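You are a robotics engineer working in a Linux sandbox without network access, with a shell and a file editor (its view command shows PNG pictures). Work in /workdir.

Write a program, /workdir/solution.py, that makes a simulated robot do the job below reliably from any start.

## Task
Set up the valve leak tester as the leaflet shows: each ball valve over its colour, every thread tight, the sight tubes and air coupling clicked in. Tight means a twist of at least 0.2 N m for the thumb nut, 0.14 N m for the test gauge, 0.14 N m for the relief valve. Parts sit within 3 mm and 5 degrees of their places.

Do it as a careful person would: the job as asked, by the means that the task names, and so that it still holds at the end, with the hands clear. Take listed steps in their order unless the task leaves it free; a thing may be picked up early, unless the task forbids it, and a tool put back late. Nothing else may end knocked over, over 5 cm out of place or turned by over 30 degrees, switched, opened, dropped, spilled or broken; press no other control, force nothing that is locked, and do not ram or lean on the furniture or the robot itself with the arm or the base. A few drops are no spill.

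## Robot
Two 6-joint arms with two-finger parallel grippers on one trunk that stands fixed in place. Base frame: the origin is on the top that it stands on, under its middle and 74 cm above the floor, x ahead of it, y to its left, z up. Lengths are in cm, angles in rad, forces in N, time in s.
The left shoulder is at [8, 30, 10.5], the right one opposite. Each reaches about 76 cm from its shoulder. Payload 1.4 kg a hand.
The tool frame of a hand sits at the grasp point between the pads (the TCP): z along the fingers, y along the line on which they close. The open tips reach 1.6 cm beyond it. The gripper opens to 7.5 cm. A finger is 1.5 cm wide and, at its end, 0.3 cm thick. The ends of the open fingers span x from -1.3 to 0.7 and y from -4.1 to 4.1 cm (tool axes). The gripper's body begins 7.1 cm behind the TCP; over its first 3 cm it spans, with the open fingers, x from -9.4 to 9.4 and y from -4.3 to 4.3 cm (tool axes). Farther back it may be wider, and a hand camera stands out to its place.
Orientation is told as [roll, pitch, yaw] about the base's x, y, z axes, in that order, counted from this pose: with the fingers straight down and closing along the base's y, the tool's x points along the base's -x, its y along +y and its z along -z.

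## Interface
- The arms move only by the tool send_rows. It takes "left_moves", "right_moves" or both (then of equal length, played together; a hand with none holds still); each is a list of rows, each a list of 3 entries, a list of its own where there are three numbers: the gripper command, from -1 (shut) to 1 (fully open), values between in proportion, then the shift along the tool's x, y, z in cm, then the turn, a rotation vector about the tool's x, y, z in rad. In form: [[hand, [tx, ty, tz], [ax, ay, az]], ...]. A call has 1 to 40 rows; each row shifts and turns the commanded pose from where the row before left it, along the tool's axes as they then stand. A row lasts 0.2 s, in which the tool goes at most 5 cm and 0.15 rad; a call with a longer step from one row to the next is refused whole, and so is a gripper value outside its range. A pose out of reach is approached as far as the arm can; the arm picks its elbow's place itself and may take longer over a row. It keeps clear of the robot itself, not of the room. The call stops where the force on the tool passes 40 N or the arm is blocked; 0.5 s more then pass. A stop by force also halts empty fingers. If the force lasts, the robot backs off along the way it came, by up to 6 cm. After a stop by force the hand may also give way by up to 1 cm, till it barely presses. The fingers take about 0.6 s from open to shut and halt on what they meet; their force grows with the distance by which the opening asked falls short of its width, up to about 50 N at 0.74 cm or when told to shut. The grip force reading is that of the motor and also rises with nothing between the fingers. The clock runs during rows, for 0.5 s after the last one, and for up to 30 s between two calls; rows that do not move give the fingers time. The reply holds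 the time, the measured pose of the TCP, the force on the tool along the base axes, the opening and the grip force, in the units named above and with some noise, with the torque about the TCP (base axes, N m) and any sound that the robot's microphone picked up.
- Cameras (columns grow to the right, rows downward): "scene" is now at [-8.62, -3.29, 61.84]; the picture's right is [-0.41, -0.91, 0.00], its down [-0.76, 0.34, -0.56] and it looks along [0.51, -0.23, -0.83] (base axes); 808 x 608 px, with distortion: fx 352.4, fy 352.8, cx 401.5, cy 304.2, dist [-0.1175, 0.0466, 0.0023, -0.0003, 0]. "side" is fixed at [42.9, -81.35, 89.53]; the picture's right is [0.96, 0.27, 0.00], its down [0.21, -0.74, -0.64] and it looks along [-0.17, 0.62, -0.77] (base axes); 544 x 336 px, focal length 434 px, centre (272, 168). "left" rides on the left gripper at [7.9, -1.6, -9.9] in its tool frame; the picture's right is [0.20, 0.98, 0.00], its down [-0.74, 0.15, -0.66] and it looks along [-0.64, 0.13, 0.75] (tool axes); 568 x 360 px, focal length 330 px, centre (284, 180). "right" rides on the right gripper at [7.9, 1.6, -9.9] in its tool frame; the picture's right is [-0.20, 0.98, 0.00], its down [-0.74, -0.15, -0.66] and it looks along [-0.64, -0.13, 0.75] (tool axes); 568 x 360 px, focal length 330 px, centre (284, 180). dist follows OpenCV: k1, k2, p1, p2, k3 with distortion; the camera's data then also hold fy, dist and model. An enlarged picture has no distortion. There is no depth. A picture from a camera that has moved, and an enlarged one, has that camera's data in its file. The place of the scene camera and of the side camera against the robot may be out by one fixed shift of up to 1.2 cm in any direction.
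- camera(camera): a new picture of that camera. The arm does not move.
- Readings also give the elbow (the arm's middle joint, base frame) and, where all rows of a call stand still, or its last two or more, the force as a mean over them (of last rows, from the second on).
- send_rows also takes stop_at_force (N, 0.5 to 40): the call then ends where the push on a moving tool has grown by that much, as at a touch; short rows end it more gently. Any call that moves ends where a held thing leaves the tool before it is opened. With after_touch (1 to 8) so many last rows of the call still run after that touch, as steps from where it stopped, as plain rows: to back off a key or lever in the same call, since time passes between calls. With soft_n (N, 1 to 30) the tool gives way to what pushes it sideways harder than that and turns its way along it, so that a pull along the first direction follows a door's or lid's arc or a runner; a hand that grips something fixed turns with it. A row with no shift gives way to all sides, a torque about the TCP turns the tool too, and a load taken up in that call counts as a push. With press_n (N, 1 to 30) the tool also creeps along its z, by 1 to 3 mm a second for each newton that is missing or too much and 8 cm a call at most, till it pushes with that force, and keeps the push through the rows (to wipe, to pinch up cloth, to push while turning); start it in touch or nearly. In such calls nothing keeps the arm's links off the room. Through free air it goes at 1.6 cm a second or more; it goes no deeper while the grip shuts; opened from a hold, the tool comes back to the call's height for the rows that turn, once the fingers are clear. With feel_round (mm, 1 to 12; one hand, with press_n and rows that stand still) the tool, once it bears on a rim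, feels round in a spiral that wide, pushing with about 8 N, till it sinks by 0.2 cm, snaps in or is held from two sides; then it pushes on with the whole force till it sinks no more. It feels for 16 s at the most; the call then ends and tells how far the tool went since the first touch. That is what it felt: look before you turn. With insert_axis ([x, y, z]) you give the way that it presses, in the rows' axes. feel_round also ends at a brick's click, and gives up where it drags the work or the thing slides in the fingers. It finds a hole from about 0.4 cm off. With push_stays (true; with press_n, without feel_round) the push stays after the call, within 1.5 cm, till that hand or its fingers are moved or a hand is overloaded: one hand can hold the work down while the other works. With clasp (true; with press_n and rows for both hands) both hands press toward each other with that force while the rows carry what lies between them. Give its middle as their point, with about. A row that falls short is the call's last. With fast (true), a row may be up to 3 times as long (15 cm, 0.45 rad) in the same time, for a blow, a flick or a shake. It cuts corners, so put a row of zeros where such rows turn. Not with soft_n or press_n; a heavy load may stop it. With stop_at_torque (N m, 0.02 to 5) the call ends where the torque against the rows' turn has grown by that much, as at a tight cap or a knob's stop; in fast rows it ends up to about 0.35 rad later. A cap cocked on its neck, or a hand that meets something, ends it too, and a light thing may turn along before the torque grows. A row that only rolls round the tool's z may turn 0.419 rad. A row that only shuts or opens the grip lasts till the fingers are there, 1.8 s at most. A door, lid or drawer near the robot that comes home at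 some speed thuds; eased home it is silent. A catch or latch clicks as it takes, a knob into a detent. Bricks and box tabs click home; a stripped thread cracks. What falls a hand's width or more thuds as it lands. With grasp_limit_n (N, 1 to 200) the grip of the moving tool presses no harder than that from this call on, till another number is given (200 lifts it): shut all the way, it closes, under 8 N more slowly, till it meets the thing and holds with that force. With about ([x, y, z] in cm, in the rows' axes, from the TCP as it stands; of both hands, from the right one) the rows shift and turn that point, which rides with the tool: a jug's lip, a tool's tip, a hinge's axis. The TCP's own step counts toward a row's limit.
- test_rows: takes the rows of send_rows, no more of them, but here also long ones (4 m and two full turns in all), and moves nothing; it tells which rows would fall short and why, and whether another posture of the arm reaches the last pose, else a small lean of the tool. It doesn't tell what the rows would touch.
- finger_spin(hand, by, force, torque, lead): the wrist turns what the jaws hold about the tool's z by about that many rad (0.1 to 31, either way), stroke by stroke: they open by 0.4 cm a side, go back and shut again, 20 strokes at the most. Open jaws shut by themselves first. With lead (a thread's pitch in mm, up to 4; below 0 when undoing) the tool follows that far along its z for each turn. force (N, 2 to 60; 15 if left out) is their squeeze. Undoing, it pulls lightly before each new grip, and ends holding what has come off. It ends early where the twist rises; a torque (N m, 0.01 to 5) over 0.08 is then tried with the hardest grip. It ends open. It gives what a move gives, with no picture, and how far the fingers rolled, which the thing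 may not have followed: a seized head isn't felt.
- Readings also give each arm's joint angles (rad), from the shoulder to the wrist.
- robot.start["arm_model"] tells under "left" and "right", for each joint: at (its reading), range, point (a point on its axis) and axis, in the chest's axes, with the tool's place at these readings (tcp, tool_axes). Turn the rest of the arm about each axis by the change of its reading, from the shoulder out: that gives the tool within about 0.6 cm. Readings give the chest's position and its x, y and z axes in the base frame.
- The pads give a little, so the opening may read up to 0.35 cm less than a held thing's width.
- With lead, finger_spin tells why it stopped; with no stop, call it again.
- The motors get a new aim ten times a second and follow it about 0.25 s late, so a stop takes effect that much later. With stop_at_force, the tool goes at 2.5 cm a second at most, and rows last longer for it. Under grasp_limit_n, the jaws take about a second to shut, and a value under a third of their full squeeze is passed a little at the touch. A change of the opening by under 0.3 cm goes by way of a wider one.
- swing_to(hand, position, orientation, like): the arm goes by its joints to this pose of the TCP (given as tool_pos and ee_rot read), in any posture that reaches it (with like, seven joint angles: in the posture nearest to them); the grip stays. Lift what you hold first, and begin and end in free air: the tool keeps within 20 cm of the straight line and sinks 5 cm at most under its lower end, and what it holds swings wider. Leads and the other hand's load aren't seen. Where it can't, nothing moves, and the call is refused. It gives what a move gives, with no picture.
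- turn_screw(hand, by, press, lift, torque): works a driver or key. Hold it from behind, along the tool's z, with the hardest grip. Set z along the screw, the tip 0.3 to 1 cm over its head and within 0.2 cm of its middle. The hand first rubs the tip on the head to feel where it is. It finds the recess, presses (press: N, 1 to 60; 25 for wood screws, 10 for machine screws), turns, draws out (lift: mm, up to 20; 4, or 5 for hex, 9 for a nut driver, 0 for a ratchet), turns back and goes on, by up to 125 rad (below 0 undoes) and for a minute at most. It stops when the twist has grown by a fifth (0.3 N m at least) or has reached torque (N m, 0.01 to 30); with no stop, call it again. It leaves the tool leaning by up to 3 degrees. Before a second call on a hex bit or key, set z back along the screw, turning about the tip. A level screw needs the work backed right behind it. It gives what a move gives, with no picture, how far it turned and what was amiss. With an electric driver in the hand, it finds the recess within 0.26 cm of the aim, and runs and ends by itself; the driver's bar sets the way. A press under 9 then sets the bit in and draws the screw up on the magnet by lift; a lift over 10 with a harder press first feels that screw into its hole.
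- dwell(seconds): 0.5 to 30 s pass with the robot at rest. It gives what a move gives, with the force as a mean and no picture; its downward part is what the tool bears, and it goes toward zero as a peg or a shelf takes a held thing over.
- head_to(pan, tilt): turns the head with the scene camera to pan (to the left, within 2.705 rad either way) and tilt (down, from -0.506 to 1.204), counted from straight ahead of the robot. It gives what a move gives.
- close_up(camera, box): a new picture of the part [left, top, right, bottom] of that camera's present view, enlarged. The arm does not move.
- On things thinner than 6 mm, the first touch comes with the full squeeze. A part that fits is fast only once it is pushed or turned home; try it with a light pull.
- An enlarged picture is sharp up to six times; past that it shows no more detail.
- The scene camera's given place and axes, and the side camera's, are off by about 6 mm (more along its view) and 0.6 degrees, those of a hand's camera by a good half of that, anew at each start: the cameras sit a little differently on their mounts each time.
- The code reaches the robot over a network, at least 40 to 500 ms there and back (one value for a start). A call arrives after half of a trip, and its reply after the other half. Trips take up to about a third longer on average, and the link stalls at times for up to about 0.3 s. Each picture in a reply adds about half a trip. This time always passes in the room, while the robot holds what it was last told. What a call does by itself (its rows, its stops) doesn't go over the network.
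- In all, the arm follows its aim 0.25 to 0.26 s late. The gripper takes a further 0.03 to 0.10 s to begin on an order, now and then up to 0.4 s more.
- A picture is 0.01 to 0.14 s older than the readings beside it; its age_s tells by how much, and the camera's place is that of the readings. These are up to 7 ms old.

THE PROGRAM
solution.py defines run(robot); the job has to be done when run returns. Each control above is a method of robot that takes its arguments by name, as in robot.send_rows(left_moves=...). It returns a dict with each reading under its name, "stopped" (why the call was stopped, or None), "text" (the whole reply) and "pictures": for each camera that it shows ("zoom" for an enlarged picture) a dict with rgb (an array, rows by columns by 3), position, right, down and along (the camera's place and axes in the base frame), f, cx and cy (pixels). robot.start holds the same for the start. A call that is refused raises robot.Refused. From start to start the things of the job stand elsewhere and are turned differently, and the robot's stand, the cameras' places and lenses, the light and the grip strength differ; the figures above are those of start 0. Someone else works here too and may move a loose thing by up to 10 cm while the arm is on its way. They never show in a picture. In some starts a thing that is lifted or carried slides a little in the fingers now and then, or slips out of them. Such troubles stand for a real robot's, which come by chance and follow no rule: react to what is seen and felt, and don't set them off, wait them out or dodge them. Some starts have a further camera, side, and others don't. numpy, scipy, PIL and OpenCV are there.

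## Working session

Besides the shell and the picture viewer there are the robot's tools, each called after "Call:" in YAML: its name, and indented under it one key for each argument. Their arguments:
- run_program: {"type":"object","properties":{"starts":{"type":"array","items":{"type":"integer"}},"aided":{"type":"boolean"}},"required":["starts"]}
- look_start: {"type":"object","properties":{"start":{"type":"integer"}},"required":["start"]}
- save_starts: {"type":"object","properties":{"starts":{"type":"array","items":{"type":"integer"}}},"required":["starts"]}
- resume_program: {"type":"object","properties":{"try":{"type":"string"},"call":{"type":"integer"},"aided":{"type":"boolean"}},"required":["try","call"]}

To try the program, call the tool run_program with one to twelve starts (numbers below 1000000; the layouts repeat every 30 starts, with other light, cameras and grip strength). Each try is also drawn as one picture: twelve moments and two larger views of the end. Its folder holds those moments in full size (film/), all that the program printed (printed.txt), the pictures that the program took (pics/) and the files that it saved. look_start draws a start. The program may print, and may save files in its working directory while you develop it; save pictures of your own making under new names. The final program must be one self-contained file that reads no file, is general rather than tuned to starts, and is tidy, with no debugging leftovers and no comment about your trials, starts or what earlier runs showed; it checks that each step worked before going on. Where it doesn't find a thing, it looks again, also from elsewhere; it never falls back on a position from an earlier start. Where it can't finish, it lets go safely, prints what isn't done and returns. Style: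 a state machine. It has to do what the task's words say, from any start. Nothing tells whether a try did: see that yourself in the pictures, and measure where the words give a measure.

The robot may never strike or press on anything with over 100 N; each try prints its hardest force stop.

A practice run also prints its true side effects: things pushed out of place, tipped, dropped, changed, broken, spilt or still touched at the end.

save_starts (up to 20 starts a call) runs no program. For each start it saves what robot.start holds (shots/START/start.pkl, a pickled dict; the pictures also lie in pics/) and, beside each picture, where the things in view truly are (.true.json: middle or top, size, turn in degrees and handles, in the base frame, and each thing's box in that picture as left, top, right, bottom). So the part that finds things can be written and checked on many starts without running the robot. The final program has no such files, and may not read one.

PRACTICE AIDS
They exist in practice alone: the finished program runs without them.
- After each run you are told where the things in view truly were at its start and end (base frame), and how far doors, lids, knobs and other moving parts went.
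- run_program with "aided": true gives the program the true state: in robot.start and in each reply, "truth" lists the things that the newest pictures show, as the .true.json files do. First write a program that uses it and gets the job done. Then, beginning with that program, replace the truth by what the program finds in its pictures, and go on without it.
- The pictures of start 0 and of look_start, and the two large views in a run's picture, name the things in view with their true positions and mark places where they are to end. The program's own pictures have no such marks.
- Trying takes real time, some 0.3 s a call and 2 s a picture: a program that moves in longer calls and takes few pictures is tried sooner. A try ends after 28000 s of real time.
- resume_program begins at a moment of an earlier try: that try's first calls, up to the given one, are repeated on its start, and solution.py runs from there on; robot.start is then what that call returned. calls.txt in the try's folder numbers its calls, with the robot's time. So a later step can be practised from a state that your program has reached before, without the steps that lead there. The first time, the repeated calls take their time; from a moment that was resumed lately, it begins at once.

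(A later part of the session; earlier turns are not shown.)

```bash
cd /workdir && sed -n 261,480p src/g_job.py
```

```text
        """Tries a fallen part in all attitudes at a place; returns the enlarged view, and matches with their poses."""
        long = part.name == 'plate'
        close = self.look_closer(view, place, 48 if long else 19)
        views = [close.shrunk(place, fineness) for fineness in ((5, 10, 20) if long else (9, 17, 30))]
        reach = 10 if long else 1.2 + .4 * np.ptp(part.shape.bumps[:, 2])
        found = [self.world.polished(views, part, pose) for pose in (*guesses, *likely_poses(views[0], part, place, reach))]
        part.put(None, frame(AWAY), FIXED)
        others = np.array([other.middle() for other in self.parts if other is not part and other.name != 'plate'])
        return views[-1], [(match - .008 * lean_of(pose), pose) for match, pose in found
                           if long or norm(others - apply(pose, part.shape.middle())).min() > 1.4]


# ---------------------------------------------------------------- ways and grips

YAWS = np.radians(np.arange(-180, 180, 10))
TILTS = (0, .15, -.15, .3, -.3, .45, -.45, .6, -.6, .75, .9)


@dataclass
class Grip:
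    pose: np.ndarray        # the tool in the frame of the part
    width: float
    opening: float
    cost: float = 0.


def grip_on(part, tilt=0., offset=0., turn=0., hold=None):
    width, tips = hold or (part.kind.width, part.kind.tips)
    axes = rot_z(turn) @ rot_y(-tilt) @ FINGERS_DOWN
    pads = np.array([offset, 0, tips + .5 * abs(np.sin(tilt)) + .5 * abs(np.cos(tilt))])
    opening = width + 2 * part.kind.spare
    if part.fallen and part.name != 'plate' and part.parent is None:
        opening = max(opening, 2 * part.shape.radius() + .75)
    return Grip(frame(pads - (FINGERTIP - .5) * axes[:, 2], axes), width, opening, 6 * abs(tilt) + offset ** 2)


class Planner:
    """Chooses poses that keep the wide gripper clear of the robot and of the things."""

    def __init__(self, bench):
        self.bench, self.arm, self.kinematics = bench, bench.arm, bench.arm.kinematics

    def wall_gap(self, pose, opening):
        walls = self.bench.walls[norm(self.bench.walls[:, :2] - pose[:2, 3]) < 20]
        return self.arm.body_gap(pose, opening, np.c_[walls, np.ones(len(walls))]) if len(walls) else 9.

    def awkwardness(self, pose, opening, room):
        """A cost for standing here: high near the robot, near other things and near the joints' ends."""
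        arm = self.arm
        margin = self.kinematics.margin(arm.tool.joints_for(pose, np.zeros(6))) if pose[2, 2] < -.4 else 0
        if margin < arm.JOINT_MARGIN + .01:
            return np.inf
        fingers, body = (room.ground_gap(apply(pose, corners)).min() for corners in arm.corners(opening))
        cost = 10 * max(.2 - margin, 0) + 4 * max(2.5 - arm.robot_gap(pose, opening), 0) ** 2
        cost += 40 * max(.15 - fingers, 0) + 20 * max(1.3 - body, 0) ** 2 + 2 * max(1.5 - self.wall_gap(pose, opening), 0)
        points = room.points[norm(room.points[:, :2] - pose[:2, 3]) < 18]
        if len(points):
            cost += 20 * max(.6 - arm.finger_gap(pose, opening, points), 0)
            cost += 8 * max(1.5 - arm.body_gap(pose, opening, np.c_[points, np.zeros(len(points))]), 0) ** 2
        return cost

    def stances(self, part, pose):
        """The poses that are the same to a part as this one, with their costs, the cheapest first."""
        if part.name == 'plate':
            return [(0, pose)]
        turned = [(yaw, tipped_to(pose[:3, 2]) @ rot_z(self.kinematics.bearing(pose[:3, 3]) + yaw)) for yaw in YAWS]
        return sorted(((.4 * abs(yaw) + 30 * axes[2, 1] ** 2, frame(pose[:3, 3], axes))
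                       for yaw, axes in turned if abs(axes[2, 1]) < .45), key=lambda option: option[0])

    def best_stance(self, part, stances, grip, room):
        """The least cost of holding a part in one of these stances and of rising from there, and that stance."""
        best, rise = (np.inf, None), max(part.kind.top - part.kind.tips, part.kind.lead_in) + .6
        for cost, stance in stances:
            if cost < best[0]:
                cost += self.awkwardness(stance @ grip.pose, grip.opening, room)
            if cost < best[0]:
                cost += .5 * self.awkwardness(shifted(stance @ grip.pose, rise * UP), grip.opening, room)
            if cost < best[0]:
                best = (cost, stance)
        return best

    def grips(self, part):
        """The ways to hold a part; a fallen one may need any in which the fingers miss its wider portions."""
        if part.name == 'plate':
            return [grip_on(part, *way) for way in product(TILTS, (0, -1, 1, -2, 2), (0, PI))]
        if not part.fallen:
            return [grip_on(part, tilt) for tilt in TILTS]
        bumps = part.shape.bumps
        grips = [grip_on(part, tilt, hold=hold) for tilt, hold in product(np.arange(-31, 32) * .1, {None, part.kind.foot or None})]
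        return [grip for grip in grips if self.arm.finger_gap(
            grip.pose, grip.width, np.vstack([bumps[np.abs(bumps[:, 1]) > grip.width / 2 + .1], AWAY])) > .1]

    def rests(self, part, most_lean):
        """Poses in which a part can be stood or laid on the mat."""
        leans = [lean for lean in part.kind.leans if lean < most_lean]
        ways = [np.eye(3)] + [rot_z(yaw) @ rot_y(lean) for yaw in YAWS[::4] for lean in leans]
        return [frame(place - (part.shape.bumps @ axes[2]).min() * UP, axes)
                for place in self.bench.clearings() for axes in ways]

    def best_way(self, part, seat):
        """The grip, the stance for taking the part, and a pose to lay it down in first if no one grip will do."""
        room, grips = Room(self.bench, part), self.grips(part)
        stations = [part.pose(), seat]
        if part.fallen and part.kind.leans:
            stations += self.rests(part, lean_of(part.pose()) + .2)
        stances = [self.stances(part, station) for station in stations]
        costs = np.array([[self.best_stance(part, some, grip, room)[0] for grip in grips] for some in stances])
        costs[1] += [grip.cost for grip in grips]
        costs[2:] += [.1 * grip.cost + 2 for grip in grips]
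        moves = (costs[:, None] + costs).min(2)
        onward = np.where(np.arange(len(stations)) == 1, 0, np.inf)
        for _ in range(2):
            onward[2:] = (moves + onward).min(1)[2:]
        goal = (moves[0] + onward).argmin()
        if (moves[0] + onward)[goal] > (90 if part.fallen else 1000):
            raise Setback(f'the {part.name} is out of reach')
        grip = grips[(costs[0] + costs[goal]).argmin()]
        return grip, self.best_stance(part, stances[0], grip, room)[1], stations[goal] if goal > 1 else None

    def round_part(self, part, yaw):
        """The tool's pose for turning an upright part, at a yaw from the outward direction."""
        place = part.place() + .1 * UP
        return frame(place, rot_z(self.kinematics.bearing(place) + yaw)) @ grip_on(part).pose

    def stroke(self, part):
        """The first and the last yaw of the longest free clockwise turn round a part."""
        yaws, room = np.linspace(1.9, -1.9, 39), Room(self.bench, part)
        costs = np.array([self.awkwardness(self.round_part(part, yaw), grip_on(part).opening, room) for yaw in yaws])
        for allowed in (2, 5, 9, 14):
            runs = np.flatnonzero(np.diff(np.r_[0, costs < allowed, 0])).reshape(-1, 2)
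            first, last = max(runs, key=np.diff, default=(0, 0))
            if last - first > 10:
                return yaws[first], yaws[last - 1]
        raise Setback(f'there is no room to turn the {part.name}')

    def vantage(self, points, facing, yaw, width, heights, screens):
        """A pose, with about this yaw, from which the hand's camera sees most of these points well."""
        arm, kinematics, options = self.arm, self.kinematics, []
        bearings = kinematics.bearing(points.mean(0)) + np.linspace(-1.4, 1.4, 15)
        for bearing, distance, height, turn in product(bearings, range(12, 48, 5), heights, YAWS[8:29:2]):
            pose = kinematics.pose(kinematics.around(bearing, distance, height), turn)
            camera = pose @ arm.camera.local
            seen, rays = apply(inverse(camera), points), camera[:3, 3] - points
            inside = (np.abs(seen[:, 0]) < .78 * seen[:, 2]) & (np.abs(seen[:, 1] + .08 * seen[:, 2]) < .4 * seen[:, 2])
            worth = inside * np.sqrt((16 * rays @ facing / norm(rays) ** 2).clip(0, 1))
            options.append((20 * (1 - worth.mean()) + 2 * abs(turn - yaw), pose, worth))
        room, best = Room(self.bench), (np.inf, None)
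        for cost, pose, worth in sorted(options, key=lambda option: option[0]):
            if cost < best[0]:
                own = [(Balls(arm.balls(kinematics.solve(pose))[0]), frame())]
                own += [(finger.shape, inverse(pose @ frame([0, side * width / 2, 0]))) for side, finger in arm.fingers.items()]
                cost += 20 * (worth * ~unhidden(own + screens, apply(pose, arm.camera.local[:3, 3]), points)).mean()
            if cost < best[0]:
                best = min(best, (cost + 3 * self.awkwardness(pose, width, room), pose), key=lambda option: option[0])
        if best[0] == np.inf:
            raise Setback('there is no place to look from')
        return best[1]

    def travel(self, pose, width=None, speed=1.):
        """Up, across at a height that clears everything on the way, and down."""
        arm, kinematics = self.arm, self.kinematics
        start, carried = arm.planned, [node for node in self.bench.parts if node.parent is arm.tool]
        ends = [(kinematics.bearing(end[:3, 3]), kinematics.distance(end[:3, 3])) for end in (start, pose)]
        track = np.array([kinematics.around(*polar, 0) for polar in np.linspace(*ends, 40)])
        points = Room(self.bench).points
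        aside = norm(points[:, None, :2] - track[:, :2]).min(1)
        hull = np.vstack([*arm.corners(arm.read('opening'))] + [apply(part.local, part.shape.bumps) for part in carried])
        hull = np.vstack([hull @ between(start, pose, share)[:3, :3].T for share in (0, .5, 1)])
        for berth in (4.7, .7) if carried else (4.7,):
            under = np.where(aside < norm(hull[:, :2])[:, None] + berth, points[:, 2], 2).max(1)
            height = (under + 1.2 - hull[:, 2]).max() + sum(.1 * part.shape.radius() for part in carried)
            if kinematics.distance(pose[:3, 3]) > 20 or arm.reaches(shifted(pose, max(height - pose[2, 3], 0) * UP)):
                break
        if start[2, 3] < height - .3:
            arm.plan_line(shifted(start, (height - start[2, 3]) * UP), speed, lean=True)
        arm.width = arm.width if width is None else width
        over = arm.leaned(shifted(pose, max(height - pose[2, 3], 0) * UP))
        arm.plan(self.way_across(arm.planned, over), speed)
        if over[2, 3] > pose[2, 3] + .01:
            arm.plan([arm.leaned(between(shifted(pose, (over[2, 3] - pose[2, 3]) * UP), pose, share))
                      for share in (.25, .5, .75)] + [pose], .7 * speed)
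        arm.go()

    def way_across(self, start, end):
        """Poses on a curve round the arm's base, bulging out or in where the hand would near the robot or a bin."""
        arm, kinematics, plate = self.arm, self.kinematics, self.bench.plate
        first, last = kinematics.solve(start), kinematics.solve(end)
        count = int(np.abs(last - first).max() / .12) + 2
        opening = max(arm.width, arm.read('opening'))

        def gaps(pose):
            own, wall = arm.robot_gap(pose, opening), self.wall_gap(pose, opening)
            if plate.parent is arm.tool:
                rim = apply(pose @ plate.local, plate.shape.bumps[:58])
                own = min(own, norm(rim[:, :2] - kinematics.base[:2]).min() - 5.5, norm(rim[:, :2]).min() - 6)
                wall = min(wall, norm(rim[::4, None] - self.bench.walls).min(initial=9) - 1.5)
            return np.array([own, wall])
        wanted = np.minimum(gaps(start), gaps(end)).clip(None, 2.)
        ways = []
        for bulge in (0, -3, 3, -6, 6, -9, 9, -12):
            poses = []
            for share in np.arange(1, count) / count:
                pose = kinematics.forward(first + share * (last - first))
                pose[2, 3] = start[2, 3] + share * (end[2, 3] - start[2, 3])
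                outward = rot_z(kinematics.bearing(pose[:3, 3]))[:, 0]
                poses.append(shifted(pose, bulge * min(4 * share, 4 - 4 * share, 1) * outward))
            try:
                poses = [arm.leaned(pose) for pose in poses]
            except Setback:
                continue
            ways.append((max(((wanted - gaps(pose)) * [1, .6]).max() for pose in poses), poses))
            if ways[-1][0] < .3:
                break
        if not ways:
            raise Setback('there is no way across')
        return min(ways, key=lambda way: way[0])[1] + [end]
```

```bash
cd /workdir && sed -n 1,290p src/h_job.py
```

```text
# ---------------------------------------------------------------- the job

PLATE_TOP = FLANGE + PLATE_THICKNESS
WASHER = .09


class Seat:
    """A place on the manifold and the part that goes there."""

    def __init__(self, label, name, *place):
        self.label, self.name, self.local = label, name, frame(np.add(place, (0, .03, 0)))
        self.part = None


class Job:
    """The state machine.  Each state does one thing, checks it and returns the next state."""
    SETBACKS_PER_STEP = 12

    def __init__(self, robot):
        self.bench = Bench(robot)
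        self.robot, self.arm, self.world = robot, self.bench.arm, self.bench.world
        self.planner = Planner(self.bench)
        self.valve_seats = [Seat(f'ball valve {i + 1}', 'valve', x, 0, 0) for i, x in enumerate(HOLES)]
        left, right = (Seat(f'thumb nut {i + 1}', 'nut', x, 0, PLATE_TOP) for i, x in enumerate(STUDS))
        gauge, relief = (Seat(name, name, *PORTS[name], WASHER) for name in ('gauge', 'relief valve'))
        clicked = [Seat('air coupling', 'coupling', *PORTS['coupling'], 0)]
        clicked += [Seat(f'sight tube {i + 1}', 'tube', x, 0, PLATE_TOP) for i, x in enumerate(HOLES)]
        self.outer_seats = [left, right, gauge, relief, *clicked]
        # The plate rocks on the valves, so both nuts come down on it before either is tightened.
        self.steps = [(self.survey, None), (self.calibrate, None), (self.find_the_rest, None), (self.read_colours, None),
                      *[(self.place, seat) for seat in self.valve_seats],
                      (self.place, Seat('clamp plate', 'plate', 0, 0, FLANGE)),
                      *[(state, seat) for seat in (left, right) for state in (self.place, self.run_down)],
                      (self.tighten, right), (self.tighten, left),
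                      *[(state, seat) for seat in (gauge, relief) for state in (self.place, self.run_down, self.tighten)],
                      *[(self.place, seat) for seat in clicked],
                      (self.park, None), (self.inspect, None)]
        self.unseen = [self.bench.manifold, self.bench.plate, *self.bench.trays, *self.bench.nuts]
        self.grip = self.stance = self.rest = None
        self.setbacks, self.catches, self.idle_twists = 0, 0, []

    @property
    def step(self):
        return self.steps[0][0]

    @property
    def seat(self):
        return self.steps[0][1]

    @property
    def part(self):
        return self.seat and self.seat.part

    def run(self):
        state = self.step
        while state:
            if self.setbacks >= self.SETBACKS_PER_STEP:
                self.give_up()
                break
            try:
                state = state()
            except (Setback, self.robot.Refused) as trouble:
                print(f'Setback: {trouble}.')
                self.setbacks += 1
                state = self.recover
        for state, seat in self.steps:
            print('Not done:', state.__name__.replace('_', ' '), seat.label if seat else '')
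        if not self.steps:
            print('The leak tester is set up.')

    def next_step(self):
        self.steps.pop(0)
        self.setbacks = self.catches = 0
        return self.step if self.steps else None

    # ------------------------------------------------------------ looking

    def lookouts(self):
        """Places round the arm's base from which the hand sees the bench and leaves it free to the scene camera."""
        kinematics, room = self.arm.kinematics, Room(self.bench)
        poses = [kinematics.pose(kinematics.around(self.bench.heading + turn * kinematics.side, 22, 15))
                 for turn in (1, -1, 0, 1.6, -1.6, .5, -.5)]
        return [pose for pose in poses if self.planner.awkwardness(pose, self.arm.width, room) < 4]

    def tour(self):
        """Pauses where the arm stands, and then at one lookout after the other."""
        yield
        for pose in self.lookouts():
            self.planner.travel(pose)
            yield

    def look_from(self, yaw, points, facing=UP, width=FULL_OPENING, heights=(10.5, 14.5), screens=()):
        self.planner.travel(self.planner.vantage(points, facing, yaw, width, heights, list(screens)), width)
        return self.bench.look()

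    def look_round(self, yaw, place, radius, heights=(10.5, 14.5)):
        """A picture of the surroundings of a place, from where other things hide little of them."""
        others = [(node.shape, inverse(node.pose())) for node in self.world.nodes
                  if node.shape and node.name not in ('finger', 'forearm', 'upper arm') and node is not self.part]
        points = place + np.vstack([ring(share * radius, 0, count=8)[0] for share in (.3, 1)])
        view = self.look_from(yaw, points, heights=heights, screens=others)
        self.bench.fit(view, self.bench.manifold)
        return view

    def see_manifold(self, yaw, points, facing=UP, width=FULL_OPENING):
        bench, pose = self.bench, self.bench.manifold.pose()
        view = self.look_from(yaw, apply(pose, points), pose[:3, :3] @ facing, width)
        return bench.fit(view, bench.manifold, .65) or bench.spot(view, bench.manifold)

    def still_there(self):
        """Looks whether the loose part stands where it was, and refines its place."""
        owner = self.part.parent or self.part
        owner.loosen((.15, .15, .12, .003, .003, .01))
        view = self.bench.look()
        return self.bench.fit(view, owner, .55 if self.part.fallen else .62) and self.world.rate(view, [self.part])[0] > .5

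    def look_at_held(self):
        """Measures how the part sits in the fingers, where it may have slid, and where its seat is."""
        view, part = self.bench.look(), self.part
        if not self.holding():
            raise Setback(f'the {part.name} has slipped out of the fingers')
        long = part.name == 'plate'
        part.loosen((.03, .01, .03, .005, .01, .003 * long))
        steady, covariance = self.world.fit(view, [part], .4, keep=False), self.world.covariance.copy()
        part.loosen((.5, .02, .5, .02, .2, .02 * long))
        if self.world.fit(view, [part], keep=False) < max(steady + .06, .66):
            self.world.covariance = covariance
        self.world.fit(view, [part])
        self.bench.fit(view, self.bench.manifold)

    def seated_height(self, view=None):
        """Measures how high the part stands over its seat; endless if it is not seen upright there."""
        view, part = view or self.bench.look(), self.part
        self.bench.fit(view, self.bench.manifold) or self.world.fit(view, [part])
        offset = part.local[:3, 3] - self.seat.local[:3, 3]
        if self.world.rate(view, [part])[0] < .5 or norm(offset[:2]) > .25 or lean_of(part.local) > .07:
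            return np.inf
        return offset[2]

    def sits_well(self, view=None):
        """Looks afresh whether the part has come to rest on its seat."""
        part = self.part
        rest = part.kind.rest if part.kind.pitch and self.step in (self.place, self.run_down) else 0
        height = rest if self.step == self.place else np.clip(part.local[2, 3] - self.seat.local[2, 3], 0, rest)
        part.put(self.bench.manifold, shifted(self.seat.local, height * UP), (.1, .1, .15, .02, .02, 0))
        return self.seated_height(view) < rest + .25

    # ------------------------------------------------------------ small moves

    def seat_pose(self):
        return self.bench.manifold.pose() @ self.seat.local

    def tool_over_seat(self, height):
        """The tool's pose that stands the held part upright at a height over its seat."""
        return shifted(self.seat_pose() @ self.stance, height * UP) @ inverse(self.part.local)

    def tool_over_part(self, gap):
        """The tool's pose straight above its grip, with the fingertips higher than the part by a gap."""
        pose = self.part.pose() @ self.grip.pose
        top = apply(self.part.pose(), self.part.shape.bumps)[:, 2].max()
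        return shifted(pose, (top + gap - apply(pose, self.arm.corners(self.grip.opening)[0])[:, 2].min()) * UP)

    def height(self):
        return (self.part.place() - self.seat_pose()[:3, 3])[2]

    def bring_to(self, height, free=False):
        self.arm.plan_line(self.tool_over_seat(height), .3)
        self.arm.go(free)

    def rise(self, by):
        self.arm.plan_line(shifted(self.arm.pose(), by * UP), .6, lean=True)
        self.arm.go()

    def holding(self):
        return self.arm.width == 0 and -.45 < self.arm.read('opening') - self.grip.width < .25

    def grasp(self, squeeze):
        self.arm.set_width(0, grasp_limit_n=squeeze)
        if not self.holding():
            raise Setback(f'the fingers missed the {self.part.name}')

    def held_stance(self, pose):
        """The cost and the stance in which the part, as it sits in the fingers, is best brought to a pose."""
        grip = Grip(inverse(self.part.local), self.grip.width, self.grip.opening)
        return self.planner.best_stance(self.part, self.planner.stances(self.part, pose), grip, Room(self.bench))

    def reach_round(self, yaw):
        """Brings the open fingers down round the seated part."""
        arm, part = self.arm, self.part
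        self.grip, above = grip_on(part), (part.kind.top - part.kind.tips + .8) * UP
        self.planner.travel(arm.leaned(shifted(self.planner.round_part(part, yaw), above)), self.grip.opening)
        if self.seated_height() == np.inf:
            raise Setback(f'the {part.name} is not seen on its seat')
        arm.settle(arm.leaned(shifted(self.planner.round_part(part, yaw), above)), .4)
        arm.plan_line(self.planner.round_part(part, yaw), .5, lean=True)
        arm.go()

    def turn(self, start, end):
        yaws = np.linspace(start, end, int(abs(end - start) / .1) + 2)[1:]
        self.arm.plan([self.planner.round_part(self.part, yaw) for yaw in yaws])
        self.arm.go(free=self.arm.width > 0)
        return self.arm.read('moment')[2]

    def stop_and_feel(self):
        self.arm.rows, self.arm.aim_known = [], False
        self.arm.take(self.robot.dwell(seconds=1))

    # ------------------------------------------------------------ states: getting to know the bench

    def survey(self):
        bench = self.bench
        for _ in self.tour():
            view = bench.look('scene')
            self.unseen = [thing for thing in self.unseen if not bench.spot(view, thing)]
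            if bench.manifold not in self.unseen:
                bench.raise_walls()
                return self.next_step
        raise Setback('the manifold is not to be seen')

    def calibrate(self):
        """Looks at the manifold from three postures, which shows the errors of the arm's readings."""
        points = self.bench.manifold.shape.spots[:, :3]
        views = ((0, points, 7.5), (1.4, points[points[:, 0] < 3], 4.5), (-1.4, points[points[:, 0] > -3], 2.))
        if sum(bool(self.see_manifold(yaw, some, UP, width)) for yaw, some, width in views) < 2:
            raise Setback('the hand camera does not see the manifold')
        return self.next_step

    def find_the_rest(self):
        if not self.spot_unseen():
            raise Setback(f'the {self.unseen[0].name} is not to be seen')
        self.bench.raise_walls()
        return self.next_step

    def spot_unseen(self):
        for _ in self.tour():
            for camera in (self.arm.hand, 'scene') if self.unseen else ():
                view = self.bench.look(camera)
                self.unseen = [thing for thing in self.unseen if not self.bench.spot(view, thing)]
            if not self.unseen:
                return True
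        return False

    def read_colours(self):
        for yaw in (0, 1.5, -1.5, .7, -.7):
            unread = SQUARES[self.bench.strip.max(1) < .7]
            if len(unread):
                self.see_manifold(yaw, unread[:1] if self.setbacks else unread, np.array([0, -1., 0]))
        if (self.bench.strip.max(1) < .4).sum() > 1:
            raise Setback('the colours on the manifold cannot be read')
        return self.next_step

    # ------------------------------------------------------------ states: a part from its place to its seat

    def choose(self):
        """The loose part for this seat: one that has fallen, the valve of its colour, else the nearest."""
        if self.part and self.part.fallen:
            return self.part
        loose = [part for part in self.bench.parts if part.name == self.seat.name and part.parent is not self.bench.manifold]
        loose.sort(key=lambda part: norm(part.place() - self.seat_pose()[:3, 3]))
        if self.seat.name != 'valve':
            return loose[0]
        squares = self.bench.strip[self.valve_seats.index(self.seat):] + .02
        valves = np.array([valve.votes for valve in loose]) + .02
        alike = (squares / squares.sum(1, keepdims=True)) @ (valves / valves.sum(1, keepdims=True)).T
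        return loose[linear_sum_assignment(alike.round(1), maximize=True)[1][0]]

    def place(self):
        """Chooses a part and takes the open hand over it."""
        self.seat.part = part = self.choose()
        if part.name == 'plate' and part.pose()[:3, 0] @ self.seat_pose()[:3, 0] < 0:
            part.local = part.local @ frame(axes=rot_z(PI))
        self.grip, stance, self.rest = self.planner.best_way(part, self.seat_pose())
        part.local = part.local @ inverse(part.pose()) @ stance
        self.planner.travel(self.tool_over_part(.8), self.grip.opening)
        if not self.still_there():
            return self.look_for
        return self.pick_up if self.choose().colour == part.colour else self.place

    def pick_up(self):
        arm, part, kind = self.arm, self.part, self.part.kind
        arm.settle(self.tool_over_part(.5), .6)
        arm.plan_line(self.tool_over_part(.5), .5)
        arm.plan_line(part.pose() @ self.grip.pose, .5)
        arm.go()
        self.still_there()
        arm.settle(part.pose() @ self.grip.pose, .2)
        self.grasp(kind.squeeze)
        local = inverse(arm.pose()) @ part.pose()
```

```bash
cd /workdir && sed -n 291,570p src/h_job.py
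```

```text
        if part.fallen:
            local[:3, :3] = self.grip.pose[:3, :3].T
        local[1, 3] = 0
        part.put(arm.tool, local, (.1, .03, .08, .015, .03 + .04 * part.fallen, .015 * (part.name == 'plate' or part.fallen)))
        arm.load_point, arm.sounds = local[:3, 3], ''
        arm.plan_load(-kind.weight, 2)
        self.rise(min(kind.lead_in, 1.7) + .8)
        self.look_at_held()
        return self.carry if self.rest is None else self.lay_down

    def carry(self):
        kind = self.part.kind
        cost, stance = self.held_stance(self.seat_pose())
        if cost > 60 and kind.leans:
            self.rest = None
            return self.lay_down
        if cost == np.inf:
            raise Setback(f'the {self.part.name} sits askew in the fingers')
        self.stance = inverse(self.seat_pose()) @ stance
        self.planner.travel(self.arm.leaned(self.tool_over_seat(kind.lead_in + 1.2)), speed=.6 if kind.weight else 1)
        self.look_at_held()
        return self.align

    def align(self):
        kind = self.part.kind
        self.bring_to(kind.lead_in + .4, free=not self.catches)
        self.look_at_held()
        self.arm.settle(self.tool_over_seat(kind.lead_in + .2), .12, self.part.local[:3, 3])
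        return self.insert

    def insert(self):
        """Lowers the part by short steps, so that the soft arm pushes only gently where it catches."""
        kind = self.part.kind
        self.arm.sounds = ''
        while self.height() > kind.rest + .15:
            before = self.height()
            self.bring_to(max(before - .65, kind.rest - .2))
            if kind.weight:
                self.look_at_held()
            if self.height() > before - .12 or lean_of(self.part.pose()) > (.04 if kind.weight else .12):
                self.catches += 1
                if self.catches % 5 == 0:
                    raise Setback(f'the {self.part.name} does not go in')
                return self.align
        return self.click if kind.clicks else self.let_go

    def click(self):
        """Pushes harder step by step until the catch is heard."""
        for force in (4, 9, 14, 19, 24):
            if 'snap' not in self.arm.sounds:
                self.arm.plan_load(force, 1)
                self.bring_to(max(self.height() - .25, -.1))
        if 'snap' not in self.arm.sounds:
            raise Setback(f'the {self.part.name} has not clicked in')
        self.arm.plan_load(2, 2)
        self.bring_to(self.height())
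        return self.let_go

    def let_go(self):
        arm, part, kind = self.arm, self.part, self.part.kind
        if kind.weight:
            arm.plan_load(0, 3)
            arm.go(free=False)
        arm.set_width(self.grip.opening)
        arm.load = 0
        part.put(self.bench.manifold, self.seat.local, SEATED)
        self.rise(kind.top - kind.tips + 1)
        if not self.sits_well() or 'pop' in arm.sounds:
            raise Setback(f'the {part.name} is not seen to sit well')
        return self.next_step

    # ------------------------------------------------------------ states: threads

    def run_down(self):
        """Spins the part down its thread, stroke by stroke, until it all but touches."""
        arm, part, kind = self.arm, self.part, self.part.kind
        first, last = self.planner.stroke(part)
        self.reach_round(first)
        expected = np.inf
        for _ in range(int(2 * kind.rest / kind.pitch * 2 * PI / (first - last)) + 3):
            height = self.seated_height()
            if height == np.inf:
                raise Setback(f'the {part.name} is not seen on its seat')
            angle = min((height - .02) / kind.pitch * 2 * PI, first - last)
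            if angle < .6 or expected < height < .1:
                return self.next_step
            expected = height - .4 * angle / (2 * PI) * kind.pitch
            self.grasp(14)
            self.idle_twists.append(self.turn(first, first - angle))
            arm.set_width(self.grip.opening)
            part.local[2, 3] -= angle / (2 * PI) * kind.pitch
            part.loosen((0, 0, .03, 0, 0, 0))
            self.turn(first - angle, first)
        raise Setback(f'the {part.name} does not take its thread')

    def tighten(self):
        """Turns on in small steps until the twist, beyond the joints' friction, is twice what is asked."""
        arm, kind = self.arm, self.part.kind
        friction = np.median(self.idle_twists)
        first, last = self.planner.stroke(self.part)
        self.reach_round(first)
        for _ in range(int(16 / (first - last)) + 1):
            self.grasp(200)
            yaw, twist = first, .1
            while yaw > last and twist < 2 * kind.twist:
                step = min(.07 if twist > .06 else .25, yaw - last + .01)
                twist, yaw = self.turn(yaw, yaw - step) - friction, yaw - step
            arm.set_width(self.grip.opening)
            if twist >= 2 * kind.twist:
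                break
            self.turn(yaw, first)
        self.rise(kind.top - kind.tips + 1)
        self.part.loosen((0, 0, .1, 0, 0, 0))
        if self.seated_height() > .15 or twist < 2 * kind.twist:
            raise Setback(f'the {self.part.name} does not come tight')
        return self.next_step

    # ------------------------------------------------------------ states: when something has gone wrong

    def recover(self):
        """Gets the hand clear and decides where to take the step up again."""
        arm, part = self.arm, self.part
        self.stop_and_feel()
        if not part:
            return self.step
        if part.parent is arm.tool and self.holding():
            arm.load = -part.kind.weight
            self.rise(np.clip(part.kind.lead_in + 1.2 - self.height(), .5, 4))
            self.look_at_held()
            return self.lay_down if self.rest is not None or part.kind.leans and self.setbacks % 3 == 0 else self.carry
        if part.parent is arm.tool:
            part.lose()
        arm.load = 0
        if self.grip and arm.width < self.grip.opening:
            arm.set_width(self.grip.opening)
        if arm.pose()[2, 3] < 13:
            self.rise(3)
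        if part.parent is self.bench.manifold:
            return self.verify
        if part.fallen:
            part.lose()
        return self.search if part.fallen else self.place

    def verify(self):
        """Looks from other sides whether a part sits on its seat; if not, it has to be fitted anew."""
        part = self.part
        for yaw in (1.2, -1.2, 0) if 'pop' not in self.arm.sounds else ():
            if self.sits_well(self.look_round(yaw, part.middle() + part.kind.top / 2 * UP, min(part.shape.radius() + 1, 9))):
                return self.next_step if self.step in (self.place, self.verify) else self.step
        order = [self.place, self.run_down, self.tighten, self.verify] if part.kind.pitch else [self.place, self.verify]
        self.steps[:0] = [(state, self.seat) for state in order[:order.index(self.step)]]
        part.lose()
        return self.search

    def look_for(self):
        """A loose thing is not where it was: someone has moved it, or it has been knocked out of its place."""
        self.setbacks += 1
        self.unseen = [self.part.parent or self.part]
        if not self.part.fallen and self.setbacks < 4 and self.spot_unseen():
            return self.place
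        self.part.lose()
        return self.search

    def search(self):
        """Looks for a lost part round where it was last known, and then from all the lookouts."""
        bench, part = self.bench, self.part
        near = Room(bench).ground_under(part.lost_at[None])[0] + UP

        def views():
            for yaw in np.roll((1.2, -1.2, 0), self.setbacks):
                yield self.look_round(yaw, near, 8, heights=(14.5,))
                yield bench.look('scene')
            for _ in self.tour():
                yield bench.look()
                yield bench.look('scene')
        for view in views():
            if view.eye is bench.scene_camera:
                bench.fit(view, bench.manifold)
            for place in bench.clues(view, part, near)[:2]:
                match, pose = max(bench.recognise(view, part, place)[1], key=lambda pair: pair[0], default=(0, None))
                if match > .58:
                    part.put(None, pose, FALLEN)
                    return self.study
        raise Setback(f'the {part.name} is not to be found')

    def study(self):
        """Looks at a fallen part from side after side until the pictures agree on how it lies."""
        part, sightings, guesses = self.part, [], [self.part.pose()]

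        def support(pose):
            return np.mean([max([match for match, other in found if alike(part, pose, other)] + [.5]) for found in sightings])
        for count, yaw in enumerate((1.2, -1.2, .2, -1.8, 1.8), 1):
            middle = part.middle()
            view = self.look_round(yaw, middle, min(part.shape.radius() + 2, 9))
            close, found = self.bench.recognise(view, part, middle, guesses)
            sightings.append(found)
            poses = sorted((pose for some in sightings[::-1] for _, pose in some), key=support, reverse=True)
            guesses = [poses[0], next((pose for pose in poses if not alike(part, pose, poses[0])), poses[0])]
            match, pose = self.world.polished([close], part, guesses[0])
            part.put(None, pose if match > .6 else guesses[0], (3, 3, 3, .06, .06, .06))
            if count > 1 and match > .6 < support(guesses[0]) > support(guesses[1]) + .012 * (5 - count) - .001:
                self.world.accept(self.world.refine(close, [part]))
                return self.place
            if count > 1 and support(guesses[0]) < .56:
                break
        raise Setback(f'it is not clear how the {part.name} lies')

    def lay_down(self):
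        """Puts the part down on the mat, so that it can be gripped anew."""
        arm, part = self.arm, self.part
        self.setbacks += 1
        options = [(*self.held_stance(rest), 4 * lean_of(rest))
                   for rest in (self.planner.rests(part, PI) if self.rest is None else [self.rest])]
        cost, stance, _ = min(options, key=lambda option: option[0] + option[2], default=(np.inf, None, 0))
        self.rest = None
        if cost == np.inf:
            raise Setback(f'there is no place to lay the {part.name} down')
        self.planner.travel(arm.leaned(shifted(stance, 1.5 * UP) @ inverse(part.local)))
        self.look_at_held()
        for height in np.arange(.5, -1, -.25):
            arm.plan_line(shifted(stance, height * UP) @ inverse(part.local), .3)
            arm.go(free=False)
            if height < .1 and part.place()[2] > stance[2, 3] + height + .12:
                break
        arm.set_width(max(self.grip.opening, 2 * part.shape.radius() + .75))
        part.fallen = True
        part.put(None, stance, FALLEN)
        self.rise(np.ptp(part.shape.bumps @ stance[2, :3]) + 1)
        return self.study

    def give_up(self):
        """Puts down what the hand holds and takes it clear, as far as that can be done."""
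        for move in (self.stop_and_feel, self.put_away, lambda: self.arm.set_width(max(self.arm.width, 5.5)),
                     lambda: self.rise(5), self.withdraw):
            try:
                move()
            except (Setback, self.robot.Refused) as trouble:
                print(f'Setback: {trouble}.')

    def put_away(self):
        """Sets a held part down on the mat or, failing that, on what lies under it."""
        part = self.part
        if part and part.parent is self.arm.tool and self.holding():
            if part.kind.leans:
                self.lay_down()
            else:
                points = apply(part.pose(), part.shape.bumps)
                self.rise(-(points - Room(self.bench).ground_under(points))[:, 2].min())

    # ------------------------------------------------------------ states: the end

    def withdraw(self):
        poses = self.lookouts()
        if poses:
            self.planner.travel(poses[0])
        else:
            self.rise(6)

    def park(self):
        self.withdraw()
        return self.next_step

    def inspect(self):
        """Looks the finished tester over; a part that does not seem to be in its seat is looked into."""
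        bench = self.bench
        view = bench.look_closer(bench.look('scene'), apply(bench.manifold.pose(), [0, 2, 2]), 50)
        if bench.fit(view, bench.manifold):
            ratings = [(self.world.rate(view, [seat.part]), seat) for seat in self.outer_seats]
            doubtful = [(self.verify, seat) for (edges, _, count), seat in ratings if count > 40 and edges < .45]
            self.steps += doubtful + [(self.park, None)] * bool(doubtful)
        return self.next_step


def run(robot):
    Job(robot).run()
```

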